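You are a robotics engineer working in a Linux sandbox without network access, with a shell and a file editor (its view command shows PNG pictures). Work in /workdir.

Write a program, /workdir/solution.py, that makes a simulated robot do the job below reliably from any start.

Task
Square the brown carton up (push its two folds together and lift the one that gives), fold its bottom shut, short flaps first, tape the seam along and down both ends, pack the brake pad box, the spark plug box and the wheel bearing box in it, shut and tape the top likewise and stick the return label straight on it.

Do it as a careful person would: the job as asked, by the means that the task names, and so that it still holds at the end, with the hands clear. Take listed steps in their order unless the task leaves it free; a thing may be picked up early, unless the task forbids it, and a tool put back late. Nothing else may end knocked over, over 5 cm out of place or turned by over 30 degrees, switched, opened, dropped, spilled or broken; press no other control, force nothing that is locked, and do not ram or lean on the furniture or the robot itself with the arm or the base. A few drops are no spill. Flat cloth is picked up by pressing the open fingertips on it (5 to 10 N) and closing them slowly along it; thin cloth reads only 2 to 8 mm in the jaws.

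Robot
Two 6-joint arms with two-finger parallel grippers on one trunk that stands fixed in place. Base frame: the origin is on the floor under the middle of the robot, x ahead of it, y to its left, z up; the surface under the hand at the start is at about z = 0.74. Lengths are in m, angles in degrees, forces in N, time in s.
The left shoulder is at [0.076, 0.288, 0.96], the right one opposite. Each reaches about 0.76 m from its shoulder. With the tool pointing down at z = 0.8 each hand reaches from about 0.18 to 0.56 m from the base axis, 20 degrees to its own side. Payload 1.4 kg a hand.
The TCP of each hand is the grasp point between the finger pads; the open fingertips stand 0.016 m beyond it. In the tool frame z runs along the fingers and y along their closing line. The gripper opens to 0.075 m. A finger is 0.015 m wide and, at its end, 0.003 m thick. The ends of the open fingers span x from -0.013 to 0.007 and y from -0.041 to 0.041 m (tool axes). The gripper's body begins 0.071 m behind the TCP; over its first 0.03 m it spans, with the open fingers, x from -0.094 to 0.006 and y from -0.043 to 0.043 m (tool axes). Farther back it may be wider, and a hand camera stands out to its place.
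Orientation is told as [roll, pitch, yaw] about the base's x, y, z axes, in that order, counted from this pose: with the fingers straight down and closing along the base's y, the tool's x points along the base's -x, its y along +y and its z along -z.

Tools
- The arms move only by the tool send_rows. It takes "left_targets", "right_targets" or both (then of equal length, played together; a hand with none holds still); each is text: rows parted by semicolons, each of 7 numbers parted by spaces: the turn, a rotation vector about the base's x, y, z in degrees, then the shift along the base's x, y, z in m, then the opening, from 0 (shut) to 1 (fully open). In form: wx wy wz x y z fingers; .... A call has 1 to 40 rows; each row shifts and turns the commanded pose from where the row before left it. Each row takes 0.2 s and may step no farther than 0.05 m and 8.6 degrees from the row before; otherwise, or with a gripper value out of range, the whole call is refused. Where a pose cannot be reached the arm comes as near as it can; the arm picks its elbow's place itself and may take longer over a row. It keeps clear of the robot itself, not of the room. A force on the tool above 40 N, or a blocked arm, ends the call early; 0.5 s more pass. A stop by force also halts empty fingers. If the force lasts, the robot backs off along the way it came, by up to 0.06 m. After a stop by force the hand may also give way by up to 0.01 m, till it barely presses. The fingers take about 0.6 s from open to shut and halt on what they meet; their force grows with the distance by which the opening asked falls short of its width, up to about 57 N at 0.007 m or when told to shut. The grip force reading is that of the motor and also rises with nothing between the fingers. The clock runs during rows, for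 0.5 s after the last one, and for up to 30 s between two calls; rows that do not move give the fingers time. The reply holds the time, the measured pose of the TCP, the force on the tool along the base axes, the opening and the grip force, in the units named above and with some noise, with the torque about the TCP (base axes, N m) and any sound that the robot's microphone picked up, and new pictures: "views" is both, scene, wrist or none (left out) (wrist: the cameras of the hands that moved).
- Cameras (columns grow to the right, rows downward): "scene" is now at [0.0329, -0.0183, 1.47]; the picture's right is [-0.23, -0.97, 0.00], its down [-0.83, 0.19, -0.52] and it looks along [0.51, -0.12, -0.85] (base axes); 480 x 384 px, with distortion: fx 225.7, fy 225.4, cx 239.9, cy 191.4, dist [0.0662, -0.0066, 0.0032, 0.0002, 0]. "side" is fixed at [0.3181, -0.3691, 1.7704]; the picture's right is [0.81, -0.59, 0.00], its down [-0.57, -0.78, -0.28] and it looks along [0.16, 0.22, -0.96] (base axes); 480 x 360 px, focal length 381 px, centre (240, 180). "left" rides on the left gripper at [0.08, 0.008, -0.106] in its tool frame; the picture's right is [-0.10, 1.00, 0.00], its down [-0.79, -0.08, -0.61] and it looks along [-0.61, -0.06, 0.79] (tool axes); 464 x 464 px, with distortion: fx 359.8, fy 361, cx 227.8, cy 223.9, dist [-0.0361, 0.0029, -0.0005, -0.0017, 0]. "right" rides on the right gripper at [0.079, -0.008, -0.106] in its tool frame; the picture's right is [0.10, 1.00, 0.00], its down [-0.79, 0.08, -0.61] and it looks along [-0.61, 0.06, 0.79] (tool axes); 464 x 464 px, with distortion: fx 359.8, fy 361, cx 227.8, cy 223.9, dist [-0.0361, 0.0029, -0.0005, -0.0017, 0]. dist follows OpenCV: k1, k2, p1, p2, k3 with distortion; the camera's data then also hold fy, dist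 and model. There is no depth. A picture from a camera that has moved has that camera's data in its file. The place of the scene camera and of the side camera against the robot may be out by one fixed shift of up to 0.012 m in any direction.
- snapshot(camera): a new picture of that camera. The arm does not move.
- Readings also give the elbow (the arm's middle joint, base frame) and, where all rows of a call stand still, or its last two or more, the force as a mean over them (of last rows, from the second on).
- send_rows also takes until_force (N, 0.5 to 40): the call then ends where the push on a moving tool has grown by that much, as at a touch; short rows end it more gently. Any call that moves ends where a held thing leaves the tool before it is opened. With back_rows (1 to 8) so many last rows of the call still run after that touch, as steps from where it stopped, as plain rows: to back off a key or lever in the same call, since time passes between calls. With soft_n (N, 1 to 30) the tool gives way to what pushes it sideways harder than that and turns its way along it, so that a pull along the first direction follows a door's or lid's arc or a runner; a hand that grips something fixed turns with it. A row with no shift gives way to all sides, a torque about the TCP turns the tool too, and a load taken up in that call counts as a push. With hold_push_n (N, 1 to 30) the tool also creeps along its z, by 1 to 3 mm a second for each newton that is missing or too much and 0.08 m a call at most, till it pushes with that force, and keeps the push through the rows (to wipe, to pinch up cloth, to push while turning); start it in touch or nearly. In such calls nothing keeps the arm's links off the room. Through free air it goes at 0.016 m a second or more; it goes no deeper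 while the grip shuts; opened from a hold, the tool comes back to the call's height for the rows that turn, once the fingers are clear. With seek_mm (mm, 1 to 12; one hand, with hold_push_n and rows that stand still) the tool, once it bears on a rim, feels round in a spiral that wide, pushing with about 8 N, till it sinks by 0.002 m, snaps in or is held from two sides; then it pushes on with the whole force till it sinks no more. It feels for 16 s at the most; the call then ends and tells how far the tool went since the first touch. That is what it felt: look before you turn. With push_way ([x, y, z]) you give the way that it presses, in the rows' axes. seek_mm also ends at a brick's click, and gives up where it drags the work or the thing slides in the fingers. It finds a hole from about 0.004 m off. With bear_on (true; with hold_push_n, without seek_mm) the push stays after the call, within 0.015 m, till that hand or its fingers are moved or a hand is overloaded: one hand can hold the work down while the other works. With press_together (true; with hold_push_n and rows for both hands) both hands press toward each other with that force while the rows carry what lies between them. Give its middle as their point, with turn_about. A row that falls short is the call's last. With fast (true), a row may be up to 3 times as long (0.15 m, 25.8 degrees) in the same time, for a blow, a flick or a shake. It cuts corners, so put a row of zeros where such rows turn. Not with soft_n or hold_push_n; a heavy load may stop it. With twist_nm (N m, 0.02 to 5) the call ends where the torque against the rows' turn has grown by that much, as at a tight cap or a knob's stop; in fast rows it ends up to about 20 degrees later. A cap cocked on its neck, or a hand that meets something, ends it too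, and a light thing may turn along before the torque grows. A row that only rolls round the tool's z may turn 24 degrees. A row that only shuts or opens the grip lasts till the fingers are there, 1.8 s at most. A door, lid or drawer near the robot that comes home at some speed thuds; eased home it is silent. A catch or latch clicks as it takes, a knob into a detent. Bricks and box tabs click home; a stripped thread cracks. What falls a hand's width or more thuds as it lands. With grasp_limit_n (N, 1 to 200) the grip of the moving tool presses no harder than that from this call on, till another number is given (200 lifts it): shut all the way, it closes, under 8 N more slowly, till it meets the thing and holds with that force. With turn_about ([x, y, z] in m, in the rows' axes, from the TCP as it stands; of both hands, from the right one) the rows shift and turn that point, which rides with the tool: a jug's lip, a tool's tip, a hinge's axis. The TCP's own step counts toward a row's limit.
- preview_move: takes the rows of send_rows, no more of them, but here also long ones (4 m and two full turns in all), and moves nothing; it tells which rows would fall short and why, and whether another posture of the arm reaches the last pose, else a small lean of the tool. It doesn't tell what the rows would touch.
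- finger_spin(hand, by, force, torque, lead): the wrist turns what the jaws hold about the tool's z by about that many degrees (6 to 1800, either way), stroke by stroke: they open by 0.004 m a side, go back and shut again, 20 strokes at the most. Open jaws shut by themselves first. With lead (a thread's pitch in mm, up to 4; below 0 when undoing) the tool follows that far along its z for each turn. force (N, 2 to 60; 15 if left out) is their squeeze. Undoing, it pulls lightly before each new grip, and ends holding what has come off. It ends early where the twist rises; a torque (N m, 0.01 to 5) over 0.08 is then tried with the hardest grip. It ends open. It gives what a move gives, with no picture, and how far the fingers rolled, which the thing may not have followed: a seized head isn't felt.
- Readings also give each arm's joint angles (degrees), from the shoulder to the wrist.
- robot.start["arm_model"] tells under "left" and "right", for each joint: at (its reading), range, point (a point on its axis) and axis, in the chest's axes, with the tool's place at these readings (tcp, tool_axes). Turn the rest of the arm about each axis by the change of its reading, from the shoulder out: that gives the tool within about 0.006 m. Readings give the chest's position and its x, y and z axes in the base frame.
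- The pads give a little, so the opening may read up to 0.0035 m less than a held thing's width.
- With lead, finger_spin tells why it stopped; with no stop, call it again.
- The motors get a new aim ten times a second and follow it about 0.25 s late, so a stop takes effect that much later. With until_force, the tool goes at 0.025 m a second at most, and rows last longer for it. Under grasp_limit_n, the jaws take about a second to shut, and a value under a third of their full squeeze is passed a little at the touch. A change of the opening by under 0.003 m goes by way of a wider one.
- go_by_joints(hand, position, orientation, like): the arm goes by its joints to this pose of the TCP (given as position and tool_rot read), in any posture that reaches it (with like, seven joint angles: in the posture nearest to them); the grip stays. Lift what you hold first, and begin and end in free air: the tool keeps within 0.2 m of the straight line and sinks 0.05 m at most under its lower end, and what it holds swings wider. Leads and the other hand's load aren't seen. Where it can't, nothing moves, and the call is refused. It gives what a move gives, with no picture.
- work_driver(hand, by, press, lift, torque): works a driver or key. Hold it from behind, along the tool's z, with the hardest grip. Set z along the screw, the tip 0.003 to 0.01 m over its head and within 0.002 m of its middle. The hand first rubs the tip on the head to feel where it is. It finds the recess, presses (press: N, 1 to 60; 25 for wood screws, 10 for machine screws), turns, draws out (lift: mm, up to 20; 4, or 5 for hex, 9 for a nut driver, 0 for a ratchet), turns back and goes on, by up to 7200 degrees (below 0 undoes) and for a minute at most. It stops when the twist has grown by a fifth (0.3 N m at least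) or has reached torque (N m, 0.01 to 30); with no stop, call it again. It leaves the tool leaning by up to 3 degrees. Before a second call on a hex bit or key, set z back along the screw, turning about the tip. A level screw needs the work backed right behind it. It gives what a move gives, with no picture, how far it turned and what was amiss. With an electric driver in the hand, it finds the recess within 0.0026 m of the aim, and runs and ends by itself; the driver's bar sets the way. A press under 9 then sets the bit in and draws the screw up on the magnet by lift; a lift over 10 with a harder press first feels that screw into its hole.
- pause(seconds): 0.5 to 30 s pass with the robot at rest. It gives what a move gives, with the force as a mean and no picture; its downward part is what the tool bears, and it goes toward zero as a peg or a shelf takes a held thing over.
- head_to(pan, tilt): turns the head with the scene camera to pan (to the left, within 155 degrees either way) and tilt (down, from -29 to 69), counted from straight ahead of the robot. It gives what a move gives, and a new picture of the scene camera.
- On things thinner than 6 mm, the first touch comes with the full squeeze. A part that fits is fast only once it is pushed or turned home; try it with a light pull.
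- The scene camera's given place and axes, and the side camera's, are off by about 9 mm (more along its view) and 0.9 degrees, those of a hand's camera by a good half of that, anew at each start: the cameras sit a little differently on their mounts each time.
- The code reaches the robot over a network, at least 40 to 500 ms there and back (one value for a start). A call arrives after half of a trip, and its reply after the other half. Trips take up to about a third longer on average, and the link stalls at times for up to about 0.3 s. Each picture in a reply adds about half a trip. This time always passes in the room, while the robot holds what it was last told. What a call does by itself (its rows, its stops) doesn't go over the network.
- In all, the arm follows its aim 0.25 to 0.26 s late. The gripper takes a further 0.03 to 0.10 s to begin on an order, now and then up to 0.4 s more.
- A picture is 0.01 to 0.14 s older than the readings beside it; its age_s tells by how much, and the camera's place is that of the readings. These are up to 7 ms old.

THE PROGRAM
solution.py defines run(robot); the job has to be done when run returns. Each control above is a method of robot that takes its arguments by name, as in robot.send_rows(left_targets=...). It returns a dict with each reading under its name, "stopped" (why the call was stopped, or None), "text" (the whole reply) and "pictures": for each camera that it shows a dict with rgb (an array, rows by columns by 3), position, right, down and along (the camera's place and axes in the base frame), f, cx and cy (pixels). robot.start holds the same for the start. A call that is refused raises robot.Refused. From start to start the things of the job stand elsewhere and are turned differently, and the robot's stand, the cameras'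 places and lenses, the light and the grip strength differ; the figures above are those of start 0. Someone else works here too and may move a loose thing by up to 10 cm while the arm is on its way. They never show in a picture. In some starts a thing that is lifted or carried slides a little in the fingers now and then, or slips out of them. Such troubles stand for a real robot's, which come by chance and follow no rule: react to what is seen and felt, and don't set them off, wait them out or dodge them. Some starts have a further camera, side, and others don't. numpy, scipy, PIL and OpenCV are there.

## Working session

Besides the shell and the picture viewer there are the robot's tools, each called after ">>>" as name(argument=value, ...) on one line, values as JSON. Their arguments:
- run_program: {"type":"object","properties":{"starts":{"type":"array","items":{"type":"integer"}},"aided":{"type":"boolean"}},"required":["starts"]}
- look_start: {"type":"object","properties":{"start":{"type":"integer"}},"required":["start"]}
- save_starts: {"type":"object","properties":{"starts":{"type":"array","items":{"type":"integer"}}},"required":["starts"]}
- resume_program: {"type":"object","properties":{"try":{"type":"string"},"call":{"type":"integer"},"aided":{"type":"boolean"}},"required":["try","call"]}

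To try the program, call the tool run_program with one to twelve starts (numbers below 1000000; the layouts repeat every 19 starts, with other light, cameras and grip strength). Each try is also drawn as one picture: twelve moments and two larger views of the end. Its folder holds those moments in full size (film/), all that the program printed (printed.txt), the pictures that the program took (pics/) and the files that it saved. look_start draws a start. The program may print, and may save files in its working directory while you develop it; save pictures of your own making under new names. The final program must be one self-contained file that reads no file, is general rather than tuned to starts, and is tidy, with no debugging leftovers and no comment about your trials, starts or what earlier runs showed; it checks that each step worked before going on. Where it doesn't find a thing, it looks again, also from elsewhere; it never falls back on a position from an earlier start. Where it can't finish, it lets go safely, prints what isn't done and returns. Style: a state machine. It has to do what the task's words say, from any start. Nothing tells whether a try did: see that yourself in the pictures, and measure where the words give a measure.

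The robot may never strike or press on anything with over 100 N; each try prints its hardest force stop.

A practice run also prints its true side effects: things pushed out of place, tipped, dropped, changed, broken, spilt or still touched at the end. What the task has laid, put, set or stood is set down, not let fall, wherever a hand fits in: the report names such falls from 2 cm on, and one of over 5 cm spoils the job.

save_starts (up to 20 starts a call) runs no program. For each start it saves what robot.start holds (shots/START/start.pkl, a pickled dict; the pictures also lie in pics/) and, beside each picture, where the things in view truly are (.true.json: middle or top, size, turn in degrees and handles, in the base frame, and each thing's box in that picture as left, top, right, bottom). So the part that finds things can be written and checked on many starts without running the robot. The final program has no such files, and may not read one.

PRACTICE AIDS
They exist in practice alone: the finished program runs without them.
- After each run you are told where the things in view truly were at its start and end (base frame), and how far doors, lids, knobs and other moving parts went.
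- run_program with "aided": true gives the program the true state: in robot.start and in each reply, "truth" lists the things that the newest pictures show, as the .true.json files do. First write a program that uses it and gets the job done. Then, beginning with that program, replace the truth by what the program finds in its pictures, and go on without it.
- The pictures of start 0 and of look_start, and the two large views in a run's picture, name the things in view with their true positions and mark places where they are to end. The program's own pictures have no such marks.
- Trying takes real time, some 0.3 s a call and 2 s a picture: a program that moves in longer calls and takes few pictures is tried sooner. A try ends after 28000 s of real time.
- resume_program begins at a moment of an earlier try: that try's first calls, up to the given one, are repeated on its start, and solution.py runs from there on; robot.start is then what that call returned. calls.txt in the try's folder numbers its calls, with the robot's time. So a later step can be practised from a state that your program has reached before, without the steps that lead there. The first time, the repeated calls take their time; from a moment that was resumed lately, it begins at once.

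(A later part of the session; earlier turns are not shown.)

>>> run_program(starts=[1008,1009,1010,1011,1012,1014,1015,1016,1018,1019,1022,1023], aided=false)

```text
start 1008: the program ran to its end; ended at 311 s after 166 calls; force stops 0; side effects: none; picture: runs/111_start1008/film.png
truly, at the start (base frame, m): brown carton middle [0.377, -0.145, 0.742], turned -86.0 degrees; brake pad box middle [0.348, 0.084, 0.757], turned -105.0 degrees; brown carton inside top [0.332, -0.148, 0.828], turned -86.0 degrees; spark plug box middle [0.363, 0.253, 0.753], turned 142.0 degrees; wheel bearing box middle [0.492, 0.275, 0.752], turned -176.0 degrees; return label middle [0.535, 0.14, 0.815], turned -90.0 degrees; brown carton left bottom flap middle [0.285, -0.116, 0.749], turned to 0.0 degrees (shut 90.0, open 0.0); brown carton left wall middle [0.375, -0.11, 0.749], turned to 2.0 degrees (shut 90.0, open 0.0); brown carton front bottom flap middle [0.283, -0.151, 0.742], turned to 0.0 degrees (shut 90.0, open 0.0); brown carton left top flap middle [0.464, -0.104, 0.749], turned to 0.0 degrees (shut 90.0, open 0.0); brown carton front top flap middle [0.47, -0.139, 0.742], turned to 0.0 degrees (shut 90.0, open 0.0); label feeder middle [0.561, 0.14, 0.777], turned -90.0 degrees; brown carton back bottom flap middle [0.294, -0.32, 0.752], turned to 0.0 degrees (shut 90.0, open 0.0); brown carton back wall middle [0.388, -0.314, 0.752], turned to 178.0 degrees (shut 90.0, open 0.0); brown carton back top flap middle [0.482, -0.308, 0.752], turned to 0.0 degrees (shut 90.0, open 0.0)
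truly, at the end (base frame, m): brown carton middle [0.376, -0.201, 0.742], turned -87.0 degrees; brake pad box middle [0.292, 0.142, 0.757], turned -75.0 degrees; brown carton inside top [0.332, -0.203, 0.828], turned -87.0 degrees; spark plug box middle [0.363, 0.253, 0.753], turned 142.0 degrees; wheel bearing box middle [0.492, 0.275, 0.752], turned -176.0 degrees; return label middle [0.535, 0.14, 0.815], turned -90.0 degrees; brown carton right bottom flap middle [0.293, -0.334, 0.828], turned to -0.0 degrees (shut 90.0, open 0.0); red tape gun middle [0.375, -0.655, 0.769], turned 35.0 degrees; brown carton back bottom flap middle [0.283, -0.22, 0.915], turned to 0.0 degrees (shut 90.0, open 0.0); brown carton back wall middle [0.377, -0.215, 0.915], turned to 94.9 degrees (shut 90.0, open 0.0); yellow filter element middle [-0.03, 0.825, 0.769], turned 0.0 degrees; brown carton front bottom flap middle [0.282, -0.205, 0.742], turned to 0.7 degrees (shut 90.0, open 0.0)
truly, parts that move: brown carton left bottom flap turns from 90 (shut) to 0 (open) degrees: 0 at the start, 0 to 0 on the way, 0 at the end; brown carton left wall turns from 90 (shut) to 0 (open) degrees: 2 at the start, 2 to 135 on the way, 85.1 at the end; brown carton front bottom flap turns from 90 (shut) to 0 (open) degrees: 0 at the start, 0 to 0.7 on the way, 0.7 at the end; brown carton left top flap turns from 90 (shut) to 0 (open) degrees: 0 at the start, 0 to 0 on the way, 0 at the end; brown carton front top flap turns from 90 (shut) to 0 (open) degrees: 0 at the start, 0 to 0 on the way, 0 at the end; brown carton back bottom flap turns from 90 (shut) to 0 (open) degrees: 0 at the start, 0 to 0 on the way, 0 at the end; brown carton back wall turns from 90 (shut) to 0 (open) degrees: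 178 at the start, 45 to 178 on the way, 94.9 at the end; brown carton back top flap turns from 90 (shut) to 0 (open) degrees: 0 at the start, 0 to 0 on the way, 0 at the end
Trouble in stand_up: a move was cut short: out of reach ['travel:429', 'follow:2561', 'follow:314'].
Trouble in stand_up: a move was cut short: out of reach ['travel:429', 'follow:2561', 'follow:314'].
Trouble in stand_up: a move was cut short: out of reach ['travel:429', 'follow:2561', 'follow:314'].
Trouble in stand_up: a move was cut short: out of reach ['travel:429', 'follow:2561', 'follow:314'].
Trouble in stand_up: a move was cut short: out of reach ['travel:429', 'follow:2561', 'follow:314'].
Trouble in stand_up: a move was cut short: out of reach ['travel:429', 'follow:2561', 'follow:314'].
Trouble in stand_up: a move was cut short: out of reach ['travel:429', 'follow:2561', 'follow:314'].
Trouble in stand_up: a move was cut short: out of reach ['travel:429', 'follow:2561', 'follow:314'].
Trouble in stand_up: a move was cut short: out of reach ['travel:429', 'follow:2561', 'follow:314'].
Not done: everything from the step "stand_up" on, at the bottom of the carton.

start 1009: the program ran to its end; ended at 1223 s after 638 calls; force stops 1, the hardest at 40 N; side effects: none; picture: runs/111_start1009/film.png
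truly, at the start (base frame, m): brown carton middle [0.428, -0.23, 0.742], turned -92.0 degrees; brake pad box middle [0.274, 0.161, 0.757], turned -53.0 degrees; brown carton inside top [0.383, -0.228, 0.828], turned -92.0 degrees; spark plug box middle [0.357, -0.002, 0.753], turned -14.0 degrees; wheel bearing box middle [0.382, 0.144, 0.752], turned -52.0 degrees; return label middle [0.487, 0.093, 0.815], turned -87.0 degrees; brown carton left bottom flap middle [0.339, -0.192, 0.749], turned to 0.0 degrees (shut 90.0, open 0.0); brown carton front bottom flap middle [0.334, -0.227, 0.742], turned to 0.0 degrees (shut 90.0, open 0.0); brown carton left wall middle [0.429, -0.195, 0.749], turned to 2.0 degrees (shut 90.0, open 0.0); brown carton back bottom flap middle [0.329, -0.397, 0.752], turned to 0.0 degrees (shut 90.0, open 0.0); brown carton back wall middle [0.423, -0.399, 0.752], turned to 178.0 degrees (shut 90.0, open 0.0); brown carton left top flap middle [0.519, -0.197, 0.749], turned to 0.0 degrees (shut 90.0, open 0.0); brown carton front top flap middle [0.522, -0.232, 0.742], turned to 0.0 degrees (shut 90.0, open 0.0); label feeder middle [0.513, 0.095, 0.777], turned -87.0 degrees; brown carton back top flap middle [0.517, -0.402, 0.752], turned to 0.0 degrees (shut 90.0, open 0.0); leaflet middle [0.69, -0.224, 0.873], turned -92.0 degrees
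truly, at the end (base frame, m): brake pad box middle [0.418, -0.243, 0.764], turned -55.0 degrees; brown carton inside top [0.403, -0.191, 0.748], turned -55.0 degrees; spark plug box middle [0.483, -0.208, 0.76], turned -55.0 degrees; wheel bearing box middle [0.424, -0.25, 0.793], turned -55.0 degrees; return label middle [0.442, -0.171, 0.845], turned -145.0 degrees; brown carton back wall middle [0.336, -0.246, 0.792], turned to 92.2 degrees (shut 90.0, open 0.0); brown carton back top flap middle [0.371, -0.221, 0.843], turned to 89.9 degrees (shut 90.0, open 0.0); red tape gun middle [0.501, -0.652, 0.769], turned -7.0 degrees
truly, parts that move: brown carton left bottom flap turns from 90 (shut) to 0 (open) degrees: 0 at the start, 0 to 172 on the way, 89.7 at the end; brown carton front bottom flap turns from 90 (shut) to 0 (open) degrees: 0 at the start, -1.5 to 90.5 on the way, 90 at the end; brown carton left wall turns from 90 (shut) to 0 (open) degrees: 2 at the start, 2 to 135 on the way, 87.8 at the end; brown carton back bottom flap turns from 90 (shut) to 0 (open) degrees: 0 at the start, -12.5 to 90.4 on the way, 90 at the end; brown carton back wall turns from 90 (shut) to 0 (open) degrees: 178 at the start, 45 to 178 on the way, 92.2 at the end; brown carton left top flap turns from 90 (shut) to 0 (open) degrees: 0 at the start, 0 to 172 on the way, 93.3 at the end; brown carton front top flap turns from 90 (shut) to 0 (open) degrees: 0 at the start, -14.3 to 90.3 on the way, 90.2 at the end; brown carton back top flap turns from 90 (shut) to 0 (open) degrees: 0 at the start, -0.7 to 90.6 on the way, 89.9 at the end
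Trouble in pack: a move was cut short: stopped in row 1 (left hand): the force on the tool passed its limit at
The label lies -1 degrees off the seam.

start 1010: the program ran to its end; ended at 1231 s after 641 calls; force stops 0; side effects: none; picture: runs/111_start1010/film.png
truly, at the start (base frame, m): brown carton middle [0.46, -0.21, 0.742], turned -90.0 degrees; brake pad box middle [0.412, 0.026, 0.757], turned -8.0 degrees; brown carton inside top [0.415, -0.21, 0.828], turned -90.0 degrees; spark plug box middle [0.346, 0.133, 0.753], turned 139.0 degrees; wheel bearing box middle [0.501, 0.193, 0.752], turned 81.0 degrees; return label middle [0.585, 0.04, 0.815], turned -90.0 degrees; brown carton left bottom flap middle [0.37, -0.175, 0.749], turned to 0.0 degrees (shut 90.0, open 0.0); brown carton front bottom flap middle [0.366, -0.21, 0.742], turned to 0.0 degrees (shut 90.0, open 0.0); brown carton left wall middle [0.46, -0.175, 0.749], turned to 2.0 degrees (shut 90.0, open 0.0); brown carton back bottom flap middle [0.366, -0.38, 0.752], turned to 0.0 degrees (shut 90.0, open 0.0); brown carton left top flap middle [0.55, -0.175, 0.749], turned to 0.0 degrees (shut 90.0, open 0.0); brown carton back wall middle [0.46, -0.38, 0.752], turned to 178.0 degrees (shut 90.0, open 0.0); brown carton front top flap middle [0.554, -0.21, 0.742], turned to 0.0 degrees (shut 90.0, open 0.0); brown carton back top flap middle [0.554, -0.38, 0.752], turned to 0.0 degrees (shut 90.0, open 0.0); label feeder middle [0.611, 0.04, 0.777], turned -90.0 degrees
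truly, at the end (base frame, m): brown carton middle [0.484, -0.141, 0.792], turned -55.0 degrees; brake pad box middle [0.417, -0.248, 0.764], turned -55.0 degrees; brown carton inside top [0.413, -0.191, 0.748], turned -55.0 degrees; spark plug box middle [0.479, -0.206, 0.76], turned 125.0 degrees; wheel bearing box middle [0.431, -0.245, 0.793], turned 34.0 degrees; return label middle [0.45, -0.178, 0.845], turned -146.0 degrees; brown carton back wall middle [0.345, -0.245, 0.792], turned to 92.2 degrees (shut 90.0, open 0.0); red tape gun middle [0.487, -0.63, 0.769], turned 12.0 degrees; brown carton back top flap middle [0.381, -0.221, 0.843], turned to 89.9 degrees (shut 90.0, open 0.0)
truly, parts that move: brown carton left bottom flap turns from 90 (shut) to 0 (open) degrees: 0 at the start, 0 to 172 on the way, 89.7 at the end; brown carton front bottom flap turns from 90 (shut) to 0 (open) degrees: 0 at the start, 0 to 90.5 on the way, 90 at the end; brown carton left wall turns from 90 (shut) to 0 (open) degrees: 2 at the start, 2 to 135 on the way, 87.8 at the end; brown carton back bottom flap turns from 90 (shut) to 0 (open) degrees: 0 at the start, -13.2 to 90.4 on the way, 90 at the end; brown carton left top flap turns from 90 (shut) to 0 (open) degrees: 0 at the start, 0 to 172 on the way, 93.3 at the end; brown carton back wall turns from 90 (shut) to 0 (open) degrees: 178 at the start, 45 to 178 on the way, 92.2 at the end; brown carton front top flap turns from 90 (shut) to 0 (open) degrees: 0 at the start, -16.3 to 90.3 on the way, 90.3 at the end; brown carton back top flap turns from 90 (shut) to 0 (open) degrees: 0 at the start, 0 to 90.7 on the way, 89.9 at the end
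Trouble in clear: a move was cut short: stopped in row 1 (left hand): the held thing left the tool; the comman
The label lies -1 degrees off the seam.

start 1011: the program ran to its end; ended at 1000 s after 508 calls; force stops 0; side effects: none; picture: runs/111_start1011/film.png
truly, at the start (base frame, m): brown carton middle [0.366, -0.155, 0.742], turned -63.0 degrees; brake pad box middle [0.253, 0.168, 0.757], turned 168.0 degrees; brown carton inside top [0.327, -0.175, 0.828], turned -63.0 degrees; spark plug box middle [0.25, 0.041, 0.753], turned 7.0 degrees; wheel bearing box middle [0.393, 0.299, 0.752], turned -56.0 degrees; return label middle [0.388, 0.151, 0.815], turned -119.0 degrees; brown carton left bottom flap middle [0.27, -0.164, 0.749], turned to 0.0 degrees (shut 90.0, open 0.0); brown carton left wall middle [0.35, -0.123, 0.749], turned to 2.0 degrees (shut 90.0, open 0.0); brown carton front bottom flap middle [0.283, -0.197, 0.742], turned to 0.0 degrees (shut 90.0, open 0.0); label feeder middle [0.411, 0.138, 0.777], turned -119.0 degrees; brown carton left top flap middle [0.43, -0.082, 0.749], turned to 0.0 degrees (shut 90.0, open 0.0); brown carton front top flap middle [0.45, -0.112, 0.742], turned to 0.0 degrees (shut 90.0, open 0.0); brown carton back bottom flap middle [0.36, -0.349, 0.752], turned to 0.0 degrees (shut 90.0, open 0.0); brown carton back wall middle [0.444, -0.306, 0.752], turned to 178.0 degrees (shut 90.0, open 0.0); brown carton back top flap middle [0.527, -0.263, 0.752], turned to 0.0 degrees (shut 90.0, open 0.0)
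truly, at the end (base frame, m): brown carton middle [0.452, -0.099, 0.792], turned -86.0 degrees; brake pad box middle [0.27, 0.282, 0.757], turned -93.0 degrees; brown carton inside top [0.366, -0.106, 0.748], turned -86.0 degrees; spark plug box middle [0.546, 0.266, 0.753], turned 87.0 degrees; wheel bearing box middle [0.393, 0.299, 0.752], turned -56.0 degrees; return label middle [0.385, 0.156, 0.815], turned -121.0 degrees; red tape gun middle [0.372, -0.656, 0.769], turned 36.0 degrees; brown carton right top flap middle [0.375, -0.229, 0.882], turned to -0.0 degrees (shut 90.0, open 0.0); brown carton right wall middle [0.375, -0.229, 0.792], turned to 88.9 degrees (shut 90.0, open 0.0)
truly, parts that move: brown carton left bottom flap turns from 90 (shut) to 0 (open) degrees: 0 at the start, 0 to 172 on the way, 90 at the end; brown carton left wall turns from 90 (shut) to 0 (open) degrees: 2 at the start, 2 to 135 on the way, 88.9 at the end; brown carton front bottom flap turns from 90 (shut) to 0 (open) degrees: 0 at the start, -0.2 to 90.5 on the way, 90.2 at the end; brown carton left top flap turns from 90 (shut) to 0 (open) degrees: 0 at the start, 0 to 0 on the way, 0 at the end; brown carton front top flap turns from 90 (shut) to 0 (open) degrees: 0 at the start, -13.1 to 10.1 on the way, -0.1 at the end; brown carton back bottom flap turns from 90 (shut) to 0 (open) degrees: 0 at the start, -19.8 to 90.4 on the way, 90.2 at the end; brown carton back wall turns from 90 (shut) to 0 (open) degrees: 178 at the start, 45 to 178 on the way, 91.1 at the end; brown carton back top flap turns from 90 (shut) to 0 (open) degrees: 0 at the start, -0.6 to 1.9 on the way, 1.2 at the end
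Trouble in square: the fold does not give ['run:2496', 'step:2382', 'square:1787'].
Trouble in pack: a move was cut short: stopped in row 12 (left hand): the held thing left the tool; the comman

start 1012: the program ran to its end; ended at 928 s after 494 calls; force stops 0; side effects: none; picture: runs/111_start1012/film.png
truly, at the start (base frame, m): brown carton middle [0.475, -0.131, 0.742], turned -92.0 degrees; brake pad box middle [0.388, 0.066, 0.757], turned -92.0 degrees; brown carton inside top [0.43, -0.13, 0.828], turned -92.0 degrees; spark plug box middle [0.406, 0.234, 0.753], turned 169.0 degrees; wheel bearing box middle [0.521, 0.213, 0.752], turned 134.0 degrees; return label middle [0.48, 0.088, 0.815], turned -105.0 degrees; brown carton left bottom flap middle [0.386, -0.094, 0.749], turned to 0.0 degrees (shut 90.0, open 0.0); brown carton front bottom flap middle [0.381, -0.129, 0.742], turned to 0.0 degrees (shut 90.0, open 0.0); brown carton back bottom flap middle [0.376, -0.298, 0.752], turned to 0.0 degrees (shut 90.0, open 0.0); brown carton left wall middle [0.476, -0.096, 0.749], turned to 2.0 degrees (shut 90.0, open 0.0); brown carton back wall middle [0.47, -0.301, 0.752], turned to 178.0 degrees (shut 90.0, open 0.0); brown carton left top flap middle [0.566, -0.099, 0.749], turned to 0.0 degrees (shut 90.0, open 0.0); brown carton front top flap middle [0.569, -0.134, 0.742], turned to 0.0 degrees (shut 90.0, open 0.0); label feeder middle [0.505, 0.081, 0.777], turned -105.0 degrees; brown carton back top flap middle [0.564, -0.304, 0.752], turned to 0.0 degrees (shut 90.0, open 0.0)
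truly, at the end (base frame, m): brown carton middle [0.453, -0.134, 0.792], turned -88.0 degrees; brake pad box middle [0.338, -0.192, 0.764], turned -88.0 degrees; brown carton inside top [0.366, -0.137, 0.748], turned -88.0 degrees; spark plug box middle [0.419, -0.19, 0.76], turned 93.0 degrees; wheel bearing box middle [0.351, -0.191, 0.793], turned 92.0 degrees; return label middle [0.48, 0.088, 0.815], turned -105.0 degrees; red tape gun middle [0.382, -0.667, 0.769], turned 40.0 degrees; brown carton right top flap middle [0.371, -0.261, 0.882], turned to -0.0 degrees (shut 90.0, open 0.0); brown carton right wall middle [0.37, -0.261, 0.792], turned to 88.0 degrees (shut 90.0, open 0.0); brown carton back top flap middle [0.28, -0.146, 0.886], turned to 1.1 degrees (shut 90.0, open 0.0)
truly, parts that move: brown carton left bottom flap turns from 90 (shut) to 0 (open) degrees: 0 at the start, 0 to 172 on the way, 89.9 at the end; brown carton front bottom flap turns from 90 (shut) to 0 (open) degrees: 0 at the start, -1.5 to 90.4 on the way, 90.1 at the end; brown carton back bottom flap turns from 90 (shut) to 0 (open) degrees: 0 at the start, -21.4 to 90.4 on the way, 90.1 at the end; brown carton left wall turns from 90 (shut) to 0 (open) degrees: 2 at the start, 2 to 135 on the way, 88 at the end; brown carton back wall turns from 90 (shut) to 0 (open) degrees: 178 at the start, 45 to 178 on the way, 92 at the end; brown carton left top flap turns from 90 (shut) to 0 (open) degrees: 0 at the start, 0 to 0 on the way, 0 at the end; brown carton front top flap turns from 90 (shut) to 0 (open) degrees: 0 at the start, -10.3 to 8.3 on the way, 1.5 at the end; brown carton back top flap turns from 90 (shut) to 0 (open) degrees: 0 at the start, -1.4 to 3.1 on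 the way, 1.1 at the end
Trouble in pack: the hand missed the brake box ['step:2382', 'pack:2262', 'pick_box:2204'].

start 1014: the program ran to its end; ended at 1492 s after 772 calls; force stops 1, the hardest at 42 N; side effects: rt label is still touched; picture: runs/111_start1014/film.png
truly, at the start (base frame, m): brown carton middle [0.422, -0.237, 0.742], turned -1.0 degrees; brake pad box middle [0.333, 0.076, 0.757], turned -159.0 degrees; brown carton inside top [0.421, -0.282, 0.828], turned -1.0 degrees; spark plug box middle [0.406, -0.046, 0.753], turned -172.0 degrees; wheel bearing box middle [0.523, 0.172, 0.752], turned -165.0 degrees; return label middle [0.578, -0.012, 0.815], turned -103.0 degrees; brown carton left wall middle [0.387, -0.236, 0.749], turned to 2.0 degrees (shut 90.0, open 0.0); brown carton left top flap middle [0.389, -0.146, 0.749], turned to 0.0 degrees (shut 90.0, open 0.0); brown carton left bottom flap middle [0.385, -0.326, 0.749], turned to 0.0 degrees (shut 90.0, open 0.0); brown carton front top flap middle [0.424, -0.143, 0.742], turned to 0.0 degrees (shut 90.0, open 0.0); brown carton front bottom flap middle [0.42, -0.331, 0.742], turned to 0.0 degrees (shut 90.0, open 0.0); brown carton back wall middle [0.592, -0.241, 0.752], turned to 178.0 degrees (shut 90.0, open 0.0); brown carton back top flap middle [0.594, -0.147, 0.752], turned to 0.0 degrees (shut 90.0, open 0.0); brown carton back bottom flap middle [0.59, -0.335, 0.752], turned to 0.0 degrees (shut 90.0, open 0.0); label feeder middle [0.603, -0.018, 0.777], turned -103.0 degrees; red tape gun middle [0.484, -0.561, 0.769], turned -15.0 degrees
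truly, at the end (base frame, m): brake pad box middle [0.422, -0.257, 0.764], turned 124.0 degrees; brown carton inside top [0.41, -0.194, 0.748], turned -56.0 degrees; spark plug box middle [0.482, -0.214, 0.76], turned 123.0 degrees; wheel bearing box middle [0.428, -0.251, 0.793], turned -146.0 degrees; return label middle [0.164, 0.578, 0.962], turned -117.0 degrees; red tape gun middle [0.328, -0.688, 0.769], turned 31.0 degrees; brown carton back wall middle [0.342, -0.248, 0.792], turned to 92.3 degrees (shut 90.0, open 0.0); brown carton back top flap middle [0.377, -0.224, 0.843], turned to 90.1 degrees (shut 90.0, open 0.0)
truly, parts that move: brown carton left wall turns from 90 (shut) to 0 (open) degrees: 2 at the start, 2 to 134.3 on the way, 87.7 at the end; brown carton left top flap turns from 90 (shut) to 0 (open) degrees: 0 at the start, 0 to 172 on the way, 93 at the end; brown carton left bottom flap turns from 90 (shut) to 0 (open) degrees: 0 at the start, 0 to 172 on the way, 89.7 at the end; brown carton front top flap turns from 90 (shut) to 0 (open) degrees: 0 at the start, -21.2 to 90.3 on the way, 90.3 at the end; brown carton front bottom flap turns from 90 (shut) to 0 (open) degrees: 0 at the start, -1.5 to 90.6 on the way, 90 at the end; brown carton back wall turns from 90 (shut) to 0 (open) degrees: 178 at the start, 45.7 to 178 on the way, 92.3 at the end; brown carton back top flap turns from 90 (shut) to 0 (open) degrees: 0 at the start, -0.4 to 90.6 on the way, 90.1 at the end; brown carton back bottom flap turns from 90 (shut) to 0 (open) degrees: 0 at the start, -22.3 to 90.3 on the way, 90 at the end
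Trouble in fold_long: a long flap does not go down ['step:2382', 'fold_long:1900', 'fold:1894'].
Trouble in take_label: a move was cut short: stopped in row 1 (left hand): the force on the tool passed its li
Trouble in take_label: the label is not seen ['label_close_by:1248', 'close_by:1237', 'best_match:1018'].
Trouble in recover: the label feeder is not seen ['seek:1437', 'feeder:1179', 'best_match:1018'].
Trouble in recover: the label feeder is not seen ['seek:1437', 'feeder:1179', 'best_match:1018'].
Trouble in recover: the label feeder is not seen ['seek:1437', 'feeder:1179', 'best_match:1018'].
Trouble in recover: the label feeder is not seen ['seek:1437', 'feeder:1179', 'best_match:1018'].
Trouble in recover: the label feeder is not seen ['seek:1437', 'feeder:1179', 'best_match:1018'].
Trouble in recover: the label feeder is not seen ['seek:1437', 'feeder:1179', 'best_match:1018'].

start 1015: the program ran to its end; ended at 1478 s after 618 calls; force stops 0; side effects: none; picture: runs/111_start1015/film.png
truly, at the start (base frame, m): brown carton middle [0.458, -0.1, 0.742], turned -86.0 degrees; brake pad box middle [0.359, 0.302, 0.757], turned 61.0 degrees; brown carton inside top [0.414, -0.104, 0.828], turned -86.0 degrees; spark plug box middle [0.486, 0.095, 0.753], turned 81.0 degrees; wheel bearing box middle [0.5, 0.352, 0.752], turned -76.0 degrees; return label middle [0.609, 0.168, 0.815], turned -84.0 degrees; brown carton left bottom flap middle [0.366, -0.072, 0.749], turned to 0.0 degrees (shut 90.0, open 0.0); brown carton front bottom flap middle [0.365, -0.107, 0.742], turned to 0.0 degrees (shut 90.0, open 0.0); brown carton left wall middle [0.456, -0.065, 0.749], turned to 2.0 degrees (shut 90.0, open 0.0); brown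 carton back bottom flap middle [0.377, -0.277, 0.752], turned to 0.0 degrees (shut 90.0, open 0.0); label feeder middle [0.635, 0.17, 0.777], turned -84.0 degrees; brown carton left top flap middle [0.545, -0.058, 0.749], turned to 0.0 degrees (shut 90.0, open 0.0); brown carton back wall middle [0.471, -0.27, 0.752], turned to 178.0 degrees (shut 90.0, open 0.0); brown carton front top flap middle [0.552, -0.093, 0.742], turned to 0.0 degrees (shut 90.0, open 0.0)
truly, at the end (base frame, m): brake pad box middle [0.415, -0.26, 0.764], turned -58.0 degrees; brown carton inside top [0.409, -0.205, 0.748], turned -57.0 degrees; spark plug box middle [0.483, -0.222, 0.76], turned 122.0 degrees; wheel bearing box middle [0.427, -0.257, 0.793], turned -59.0 degrees; return label middle [0.448, -0.188, 0.845], turned -149.0 degrees; brown carton back wall middle [0.339, -0.257, 0.792], turned to 92.3 degrees (shut 90.0, open 0.0); brown carton back top flap middle [0.376, -0.234, 0.843], turned to 89.8 degrees (shut 90.0, open 0.0)
truly, parts that move: brown carton left bottom flap turns from 90 (shut) to 0 (open) degrees: 0 at the start, 0 to 172 on the way, 90.3 at the end; brown carton front bottom flap turns from 90 (shut) to 0 (open) degrees: 0 at the start, -1.5 to 90.8 on the way, 90 at the end; brown carton left wall turns from 90 (shut) to 0 (open) degrees: 2 at the start, 2 to 135 on the way, 87.7 at the end; brown carton back bottom flap turns from 90 (shut) to 0 (open) degrees: 0 at the start, -13.7 to 90.4 on the way, 90 at the end; brown carton left top flap turns from 90 (shut) to 0 (open) degrees: 0 at the start, 0 to 172 on the way, 94.4 at the end; brown carton back wall turns from 90 (shut) to 0 (open) degrees: 178 at the start, 45 to 178 on the way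, 92.3 at the end; brown carton front top flap turns from 90 (shut) to 0 (open) degrees: 0 at the start, -22.2 to 90.3 on the way, 90.2 at the end; brown carton back top flap turns from 90 (shut) to 0 (open) degrees: 0 at the start, -0.4 to 90.6 on the way, 89.8 at the end
Trouble in take_gun: a move was cut short: stopped in row 23 (left hand): the arm was blocked (hand on somethi
The label lies -2 degrees off the seam.

start 1016: the program ran to its end; ended at 1375 s after 608 calls; force stops 0; side effects: rt carton right is still touched; picture: runs/111_start1016/film.png
truly, at the start (base frame, m): brown carton middle [0.381, -0.05, 0.742], turned -73.0 degrees; brake pad box middle [0.359, 0.217, 0.757], turned 103.0 degrees; brown carton inside top [0.339, -0.063, 0.828], turned -73.0 degrees; spark plug box middle [0.482, 0.168, 0.753], turned -20.0 degrees; wheel bearing box middle [0.496, 0.33, 0.752], turned 87.0 degrees; return label middle [0.624, 0.158, 0.815], turned -75.0 degrees; brown carton front bottom flap middle [0.291, -0.077, 0.742], turned to 0.0 degrees (shut 90.0, open 0.0); brown carton left bottom flap middle [0.285, -0.042, 0.749], turned to 0.0 degrees (shut 90.0, open 0.0); brown carton left wall middle [0.371, -0.016, 0.749], turned to 2.0 degrees (shut 90.0, open 0.0); brown carton back bottom flap middle [0.341, -0.24, 0.752], turned to 0.0 degrees (shut 90.0, open 0.0); brown carton back wall middle [0.431, -0.212, 0.752], turned to 178.0 degrees (shut 90.0, open 0.0); brown carton left top flap middle [0.457, 0.01, 0.749], turned to 0.0 degrees (shut 90.0, open 0.0); brown carton front top flap middle [0.471, -0.022, 0.742], turned to 0.0 degrees (shut 90.0, open 0.0); brown carton back top flap middle [0.52,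 -0.185, 0.752], turned to 0.0 degrees (shut 90.0, open 0.0); label feeder middle [0.649, 0.165, 0.777], turned -75.0 degrees; red tape gun middle [0.507, -0.434, 0.769], turned 26.0 degrees
truly, at the end (base frame, m): brown carton middle [0.481, -0.13, 0.792], turned -55.0 degrees; brake pad box middle [0.407, -0.24, 0.764], turned 126.0 degrees; brown carton inside top [0.41, -0.179, 0.748], turned -55.0 degrees; spark plug box middle [0.475, -0.192, 0.76], turned -55.0 degrees; wheel bearing box middle [0.423, -0.235, 0.793], turned 34.0 degrees; return label middle [0.624, 0.158, 0.815], turned -75.0 degrees; brown carton right wall middle [0.48, -0.28, 0.792], turned to 89.5 degrees (shut 90.0, open 0.0); brown carton right top flap middle [0.455, -0.245, 0.841], turned to 87.7 degrees (shut 90.0, open 0.0); brown carton right bottom flap middle [0.455, -0.245, 0.745], turned to 89.7 degrees (shut 90.0, open 0.0); brown carton back top flap middle [0.367, -0.211, 0.87], turned to 52.0 degrees (shut 90.0, open 0.0); red tape gun middle [0.562, -0.401, 0.769], turned 106.0 degrees; brown carton back wall middle [0.339, -0.23, 0.792], turned to 90.5 degrees (shut 90.0, open 0.0); brown carton back bottom flap middle [0.375, -0.205, 0.742], turned to 90.0 degrees (shut 90.0, open 0.0); brown carton front top flap middle [0.456, -0.147, 0.874], turned to 44.3 degrees (shut 90.0, open 0.0); brown carton front bottom flap middle [0.446, -0.155, 0.742], turned to 90.0 degrees (shut 90.0, open 0.0); brown carton left top flap middle [0.365, -0.115, 0.836], turned to 94.5 degrees (shut 90.0, open 0.0)
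truly, parts that move: brown carton front bottom flap turns from 90 (shut) to 0 (open) degrees: 0 at the start, 0 to 90.7 on the way, 90 at the end; brown carton left bottom flap turns from 90 (shut) to 0 (open) degrees: 0 at the start, 0 to 172 on the way, 89.7 at the end; brown carton left wall turns from 90 (shut) to 0 (open) degrees: 2 at the start, 2 to 135 on the way, 89.5 at the end; brown carton back bottom flap turns from 90 (shut) to 0 (open) degrees: 0 at the start, -13.1 to 90.5 on the way, 90 at the end; brown carton back wall turns from 90 (shut) to 0 (open) degrees: 178 at the start, 45 to 178 on the way, 90.5 at the end; brown carton left top flap turns from 90 (shut) to 0 (open) degrees: 0 at the start, 0 to 172 on the way, 94.5 at the end; brown carton front top flap turns from 90 (shut) to 0 (open) degrees: 0 at the start, -11.1 to 84.7 on the way, 44.3 at the end; brown carton back top flap turns from 90 (shut) to 0 (open) degrees: 0 at the start, -0.3 to 90.6 on the way, 52 at the end
Trouble in tape: a move was cut short: stopped in row 22 (right hand): the held thing left the tool; the comma

start 1018: the program ran to its end; ended at 1307 s after 682 calls; force stops 0; side effects: none; picture: runs/111_start1018/film.png
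truly, at the start (base frame, m): brown carton middle [0.372, -0.117, 0.742], turned -89.0 degrees; brake pad box middle [0.197, 0.098, 0.757], turned -158.0 degrees; brown carton inside top [0.328, -0.117, 0.828], turned -89.0 degrees; spark plug box middle [0.346, 0.095, 0.753], turned -60.0 degrees; wheel bearing box middle [0.341, 0.212, 0.752], turned 74.0 degrees; return label middle [0.494, 0.134, 0.815], turned -94.0 degrees; brown carton left bottom flap middle [0.282, -0.083, 0.749], turned to 0.0 degrees (shut 90.0, open 0.0); brown carton front bottom flap middle [0.278, -0.118, 0.742], turned to 0.0 degrees (shut 90.0, open 0.0); brown carton left wall middle [0.372, -0.082, 0.749], turned to 2.0 degrees (shut 90.0, open 0.0); brown carton left top flap middle [0.461, -0.08, 0.749], turned to 0.0 degrees (shut 90.0, open 0.0); brown carton front top flap middle [0.466, -0.115, 0.742], turned to 0.0 degrees (shut 90.0, open 0.0); brown carton back bottom flap middle [0.282, -0.288, 0.752], turned to 0.0 degrees (shut 90.0, open 0.0); brown carton back wall middle [0.375, -0.287, 0.752], turned to 178.0 degrees (shut 90.0, open 0.0); brown carton back top flap middle [0.469, -0.285, 0.752], turned to 0.0 degrees (shut 90.0, open 0.0); label feeder middle [0.52, 0.132, 0.777], turned -94.0 degrees; leaflet middle [0.645, -0.281, 0.873], turned -88.0 degrees
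truly, at the end (base frame, m): brake pad box middle [0.396, -0.264, 0.764], turned -55.0 degrees; spark plug box middle [0.467, -0.226, 0.76], turned -59.0 degrees; wheel bearing box middle [0.406, -0.256, 0.793], turned 31.0 degrees; return label middle [0.426, -0.188, 0.845], turned -148.0 degrees; red tape gun middle [0.353, -0.503, 0.769], turned 16.0 degrees; brown carton back wall middle [0.316, -0.249, 0.792], turned to 92.3 degrees (shut 90.0, open 0.0); brown carton back top flap middle [0.353, -0.227, 0.843], turned to 89.9 degrees (shut 90.0, open 0.0)
truly, parts that move: brown carton left bottom flap turns from 90 (shut) to 0 (open) degrees: 0 at the start, -0.3 to 172 on the way, 89.7 at the end; brown carton front bottom flap turns from 90 (shut) to 0 (open) degrees: 0 at the start, -0.2 to 90.6 on the way, 90 at the end; brown carton left wall turns from 90 (shut) to 0 (open) degrees: 2 at the start, 2 to 135 on the way, 87.7 at the end; brown carton left top flap turns from 90 (shut) to 0 (open) degrees: 0 at the start, 0 to 172 on the way, 93.6 at the end; brown carton front top flap turns from 90 (shut) to 0 (open) degrees: 0 at the start, -15.6 to 90.3 on the way, 90.3 at the end; brown carton back bottom flap turns from 90 (shut) to 0 (open) degrees: 0 at the start, -12.2 to 90.3 on the way, 90 at the end; brown carton back wall turns from 90 (shut) to 0 (open) degrees: 178 at the start, 45 to 178 on the way, 92.3 at the end; brown carton back top flap turns from 90 (shut) to 0 (open) degrees: 0 at the start, -1.2 to 90.6 on the way, 89.9 at the end
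Trouble in clear: a move was cut short: stopped in row 1 (right hand): the held thing left the tool; the comma
Trouble in pack: the hand missed the brake box ['step:2382', 'pack:2262', 'pick_box:2204'].
Trouble in fold_long: a long flap does not go down ['step:2382', 'fold_long:1900', 'fold:1894'].
The label lies 1 degrees off the seam.

start 1019: the program ran to its end; ended at 1275 s after 618 calls; force stops 0; side effects: none; picture: runs/111_start1019/film.png
truly, at the start (base frame, m): brown carton middle [0.358, -0.171, 0.742], turned -95.0 degrees; brake pad box middle [0.252, 0.195, 0.757], turned -88.0 degrees; brown carton inside top [0.314, -0.168, 0.828], turned -95.0 degrees; spark plug box middle [0.276, 0.029, 0.753], turned 32.0 degrees; wheel bearing box middle [0.387, 0.202, 0.752], turned 152.0 degrees; return label middle [0.485, 0.09, 0.815], turned -90.0 degrees; brown carton left bottom flap middle [0.271, -0.129, 0.749], turned to 0.0 degrees (shut 90.0, open 0.0); brown carton left wall middle [0.361, -0.136, 0.749], turned to 2.0 degrees (shut 90.0, open 0.0); brown carton front bottom flap middle [0.264, -0.164, 0.742], turned to 0.0 degrees (shut 90.0, open 0.0); brown carton left top flap middle [0.451, -0.144, 0.749], turned to 0.0 degrees (shut 90.0, open 0.0); brown carton front top flap middle [0.452, -0.179, 0.742], turned to 0.0 degrees (shut 90.0, open 0.0); label feeder middle [0.511, 0.09, 0.777], turned -90.0 degrees; brown carton back bottom flap middle [0.251, -0.333, 0.752], turned to 0.0 degrees (shut 90.0, open 0.0); brown carton back wall middle [0.344, -0.341, 0.752], turned to 178.0 degrees (shut 90.0, open 0.0); brown carton back top flap middle [0.438, -0.348, 0.752], turned to 0.0 degrees (shut 90.0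, open 0.0)
truly, at the end (base frame, m): brake pad box middle [0.406, -0.252, 0.764], turned -56.0 degrees; brown carton inside top [0.397, -0.188, 0.748], turned -55.0 degrees; spark plug box middle [0.477, -0.209, 0.76], turned -55.0 degrees; wheel bearing box middle [0.412, -0.243, 0.793], turned 125.0 degrees; return label middle [0.436, -0.168, 0.845], turned -145.0 degrees; red tape gun middle [0.393, -0.598, 0.769], turned 13.0 degrees; yellow filter element middle [-0.08, 0.775, 0.769], turned 0.0 degrees; clogged black filter element middle [0.02, 0.855, 0.769], turned 0.0 degrees; brown carton back wall middle [0.33, -0.243, 0.792], turned to 92.3 degrees (shut 90.0, open 0.0); brown carton back top flap middle [0.365, -0.218, 0.843], turned to 89.9 degrees (shut 90.0, open 0.0)
truly, parts that move: brown carton left bottom flap turns from 90 (shut) to 0 (open) degrees: 0 at the start, 0 to 172 on the way, 89.7 at the end; brown carton left wall turns from 90 (shut) to 0 (open) degrees: 2 at the start, 2 to 135 on the way, 87.7 at the end; brown carton front bottom flap turns from 90 (shut) to 0 (open) degrees: 0 at the start, -1.5 to 90.5 on the way, 90 at the end; brown carton left top flap turns from 90 (shut) to 0 (open) degrees: 0 at the start, 0 to 172 on the way, 93.8 at the end; brown carton front top flap turns from 90 (shut) to 0 (open) degrees: 0 at the start, -12.3 to 90.3 on the way, 90.2 at the end; brown carton back bottom flap turns from 90 (shut) to 0 (open) degrees: 0 at the start, -21.3 to 90.4 on the way, 90 at the end; brown carton back wall turns from 90 (shut) to 0 (open) degrees: 178 at the start, 45 to 178 on the way, 92.3 at the end; brown carton back top flap turns from 90 (shut) to 0 (open) degrees: 0 at the start, -1.3 to 90.5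 on the way, 89.9 at the end
Trouble in clear: a move was cut short: stopped in row 9 (left hand): the held thing left the tool; the comman
Trouble in pack: the hand missed the spark box ['step:2382', 'pack:2262', 'pick_box:2204'].
The label lies -0 degrees off the seam.

start 1022: the program ran to its end; ended at 1335 s after 700 calls; force stops 0; side effects: none; picture: runs/111_start1022/film.png
truly, at the start (base frame, m): brown carton middle [0.536, -0.175, 0.742], turned -102.0 degrees; brake pad box middle [0.536, 0.193, 0.757], turned 5.0 degrees; brown carton inside top [0.492, -0.166, 0.828], turned -102.0 degrees; spark plug box middle [0.423, 0.07, 0.753], turned -63.0 degrees; wheel bearing box middle [0.332, 0.056, 0.752], turned -83.0 degrees; return label middle [0.539, 0.075, 0.815], turned -103.0 degrees; brown carton front bottom flap middle [0.444, -0.157, 0.742], turned to 0.0 degrees (shut 90.0, open 0.0); brown carton left bottom flap middle [0.455, -0.123, 0.749], turned to 0.0 degrees (shut 90.0, open 0.0); brown carton back bottom flap middle [0.41, -0.323, 0.752], turned to 0.0 degrees (shut 90.0, open 0.0); brown carton left wall middle [0.543, -0.141, 0.749], turned to 2.0 degrees (shut 90.0, open 0.0); brown carton back wall middle [0.502, -0.342, 0.752], turned to 178.0 degrees (shut 90.0, open 0.0); label feeder middle [0.565, 0.07, 0.777], turned -103.0 degrees; brown carton left top flap middle [0.631, -0.159, 0.749], turned to 0.0 degrees (shut 90.0, open 0.0); brown carton front top flap middle [0.628, -0.194, 0.742], turned to 0.0 degrees (shut 90.0, open 0.0); brown carton back top flap middle [0.594, -0.361, 0.752], turned to 0.0 degrees (shut 90.0, open 0.0)
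truly, at the end (base frame, m): brown carton middle [0.491, -0.142, 0.792], turned -54.0 degrees; brake pad box middle [0.422, -0.242, 0.764], turned -54.0 degrees; brown carton inside top [0.421, -0.193, 0.748], turned -54.0 degrees; spark plug box middle [0.492, -0.211, 0.76], turned -54.0 degrees; wheel bearing box middle [0.438, -0.242, 0.793], turned -54.0 degrees; return label middle [0.457, -0.172, 0.845], turned -143.0 degrees; brown carton back wall middle [0.351, -0.245, 0.792], turned to 90.0 degrees (shut 90.0, open 0.0); brown carton back top flap middle [0.386, -0.219, 0.843], turned to 89.9 degrees (shut 90.0, open 0.0); red tape gun middle [0.531, -0.598, 0.769], turned 14.0 degrees
truly, parts that move: brown carton front bottom flap turns from 90 (shut) to 0 (open) degrees: 0 at the start, -1.5 to 90.6 on the way, 90 at the end; brown carton left bottom flap turns from 90 (shut) to 0 (open) degrees: 0 at the start, 0 to 172 on the way, 89.7 at the end; brown carton back bottom flap turns from 90 (shut) to 0 (open) degrees: 0 at the start, -12.9 to 90.5 on the way, 90 at the end; brown carton left wall turns from 90 (shut) to 0 (open) degrees: 2 at the start, 2 to 135 on the way, 90 at the end; brown carton back wall turns from 90 (shut) to 0 (open) degrees: 178 at the start, 45 to 178 on the way, 90 at the end; brown carton left top flap turns from 90 (shut) to 0 (open) degrees: 0 at the start, 0 to 172 on the way, 93.7 at the end; brown carton front top flap turns from 90 (shut) to 0 (open) degrees: 0 at the start, -11.8 to 90.3 on the way, 90.3 at the end; brown carton back top flap turns from 90 (shut) to 0 (open) degrees: 0 at the start, -0.2 to 90.3 on the way, 89.9 at the end
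The label lies 0 degrees off the seam.

start 1023: the program ran to its end; ended at 650 s after 333 calls; force stops 0; side effects: none; picture: runs/111_start1023/film.png
truly, at the start (base frame, m): brown carton middle [0.298, -0.129, 0.742], turned -89.0 degrees; brake pad box middle [0.262, 0.127, 0.757], turned -100.0 degrees; brown carton inside top [0.254, -0.13, 0.828], turned -89.0 degrees; spark plug box middle [0.351, 0.101, 0.753], turned -76.0 degrees; wheel bearing box middle [0.3, 0.265, 0.752], turned 106.0 degrees; return label middle [0.392, 0.258, 0.815], turned -91.0 degrees; brown carton left wall middle [0.298, -0.094, 0.749], turned to 2.0 degrees (shut 90.0, open 0.0); brown carton left top flap middle [0.388, -0.092, 0.749], turned to 0.0 degrees (shut 90.0, open 0.0); brown carton front top flap middle [0.392, -0.127, 0.742], turned to 0.0 degrees (shut 90.0, open 0.0); brown carton left bottom flap middle [0.208, -0.096, 0.749], turned to 0.0 degrees (shut 90.0, open 0.0); brown carton front bottom flap middle [0.205, -0.131, 0.742], turned to 0.0 degrees (shut 90.0, open 0.0); label feeder middle [0.418, 0.257, 0.777], turned -91.0 degrees; brown carton back wall middle [0.302, -0.299, 0.752], turned to 178.0 degrees (shut 90.0, open 0.0); brown carton back top flap middle [0.396, -0.297, 0.752], turned to 0.0 degrees (shut 90.0, open 0.0); brown carton back bottom flap middle [0.208, -0.301, 0.752], turned to 0.0 degrees (shut 90.0, open 0.0); leaflet middle [0.687, -0.126, 0.873], turned -100.0 degrees
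truly, at the end (base frame, m): brown carton middle [0.34, -0.239, 0.876], turned -53.0 degrees; brake pad box middle [0.262, 0.127, 0.757], turned -100.0 degrees; spark plug box middle [0.572, 0.19, 0.753], turned -98.0 degrees; wheel bearing box middle [0.574, 0.331, 0.752], turned 108.0 degrees; return label middle [0.392, 0.258, 0.815], turned -91.0 degrees; brown carton front bottom flap middle [0.368, -0.218, 0.953], turned to 53.1 degrees (shut 90.0, open 0.0); brown carton right bottom flap middle [0.458, -0.251, 0.921], turned to 93.3 degrees (shut 90.0, open 0.0); brown carton front top flap middle [0.341, -0.239, 0.783], turned to 0.5 degrees (shut 90.0, open 0.0); label feeder middle [0.418, 0.257, 0.777], turned -91.0 degrees
truly, parts that move: brown carton left wall turns from 90 (shut) to 0 (open) degrees: 2 at the start, 2 to 135 on the way, 89 at the end; brown carton left top flap turns from 90 (shut) to 0 (open) degrees: 0 at the start, 0 to 0 on the way, 0 at the end; brown carton front top flap turns from 90 (shut) to 0 (open) degrees: 0 at the start, -2.7 to 7 on the way, 0.5 at the end; brown carton left bottom flap turns from 90 (shut) to 0 (open) degrees: 0 at the start, 0 to 172 on the way, 90.9 at the end; brown carton front bottom flap turns from 90 (shut) to 0 (open) degrees: 0 at the start, 0 to 90.4 on the way, 53.1 at the end; brown carton back wall turns from 90 (shut) to 0 (open) degrees: 178 at the start, 45 to 178 on the way, 91 at the end; brown carton back top flap turns from 90 (shut) to 0 (open) degrees: 0 at the start, -0.9 to 4.2 on the way, 1.5 at the end; brown carton back bottom flap turns from 90 (shut) to 0 (open) degrees: 0 at the start, -20.1 to 90.4 on the way, 47.1 at the end
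Trouble in clear: the hand missed the spark box ['clear:1715', 'free_box:2190', 'pick_box:2204'].
Trouble in tape: a move was cut short: stopped in row 15 (right hand): the held thing left the tool; the comma
Trouble in take_gun: the thing that the hands came for has been moved ['tip_gun:1978', 'drag:1479', 'approach:
Trouble in take_gun: the thing that the hands came for has been moved ['tip_gun:1978', 'drag:1479', 'approach:
Trouble in take_gun: the thing that the hands came for has been moved ['tip_gun:1978', 'drag:1479', 'approach:
Trouble in take_gun: the thing that the hands came for has been moved ['tip_gun:1978', 'drag:1479', 'approach:
Trouble in take_gun: the thing that the hands came for has been moved ['tip_gun:1978', 'drag:1479', 'approach:
Trouble in take_gun: the thing that the hands came for has been moved ['tip_gun:1978', 'drag:1479', 'approach:
Trouble in take_gun: the thing that the hands came for has been moved ['tip_gun:1978', 'drag:1479', 'approach:
Trouble in take_gun: the thing that the hands came for has been moved ['tip_gun:1978', 'drag:1479', 'approach:
Trouble in take_gun: the thing that the hands came for has been moved ['tip_gun:1978', 'drag:1479', 'approach:
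Not done: everything from the step "take_gun" on, at the bottom of the carton.
```

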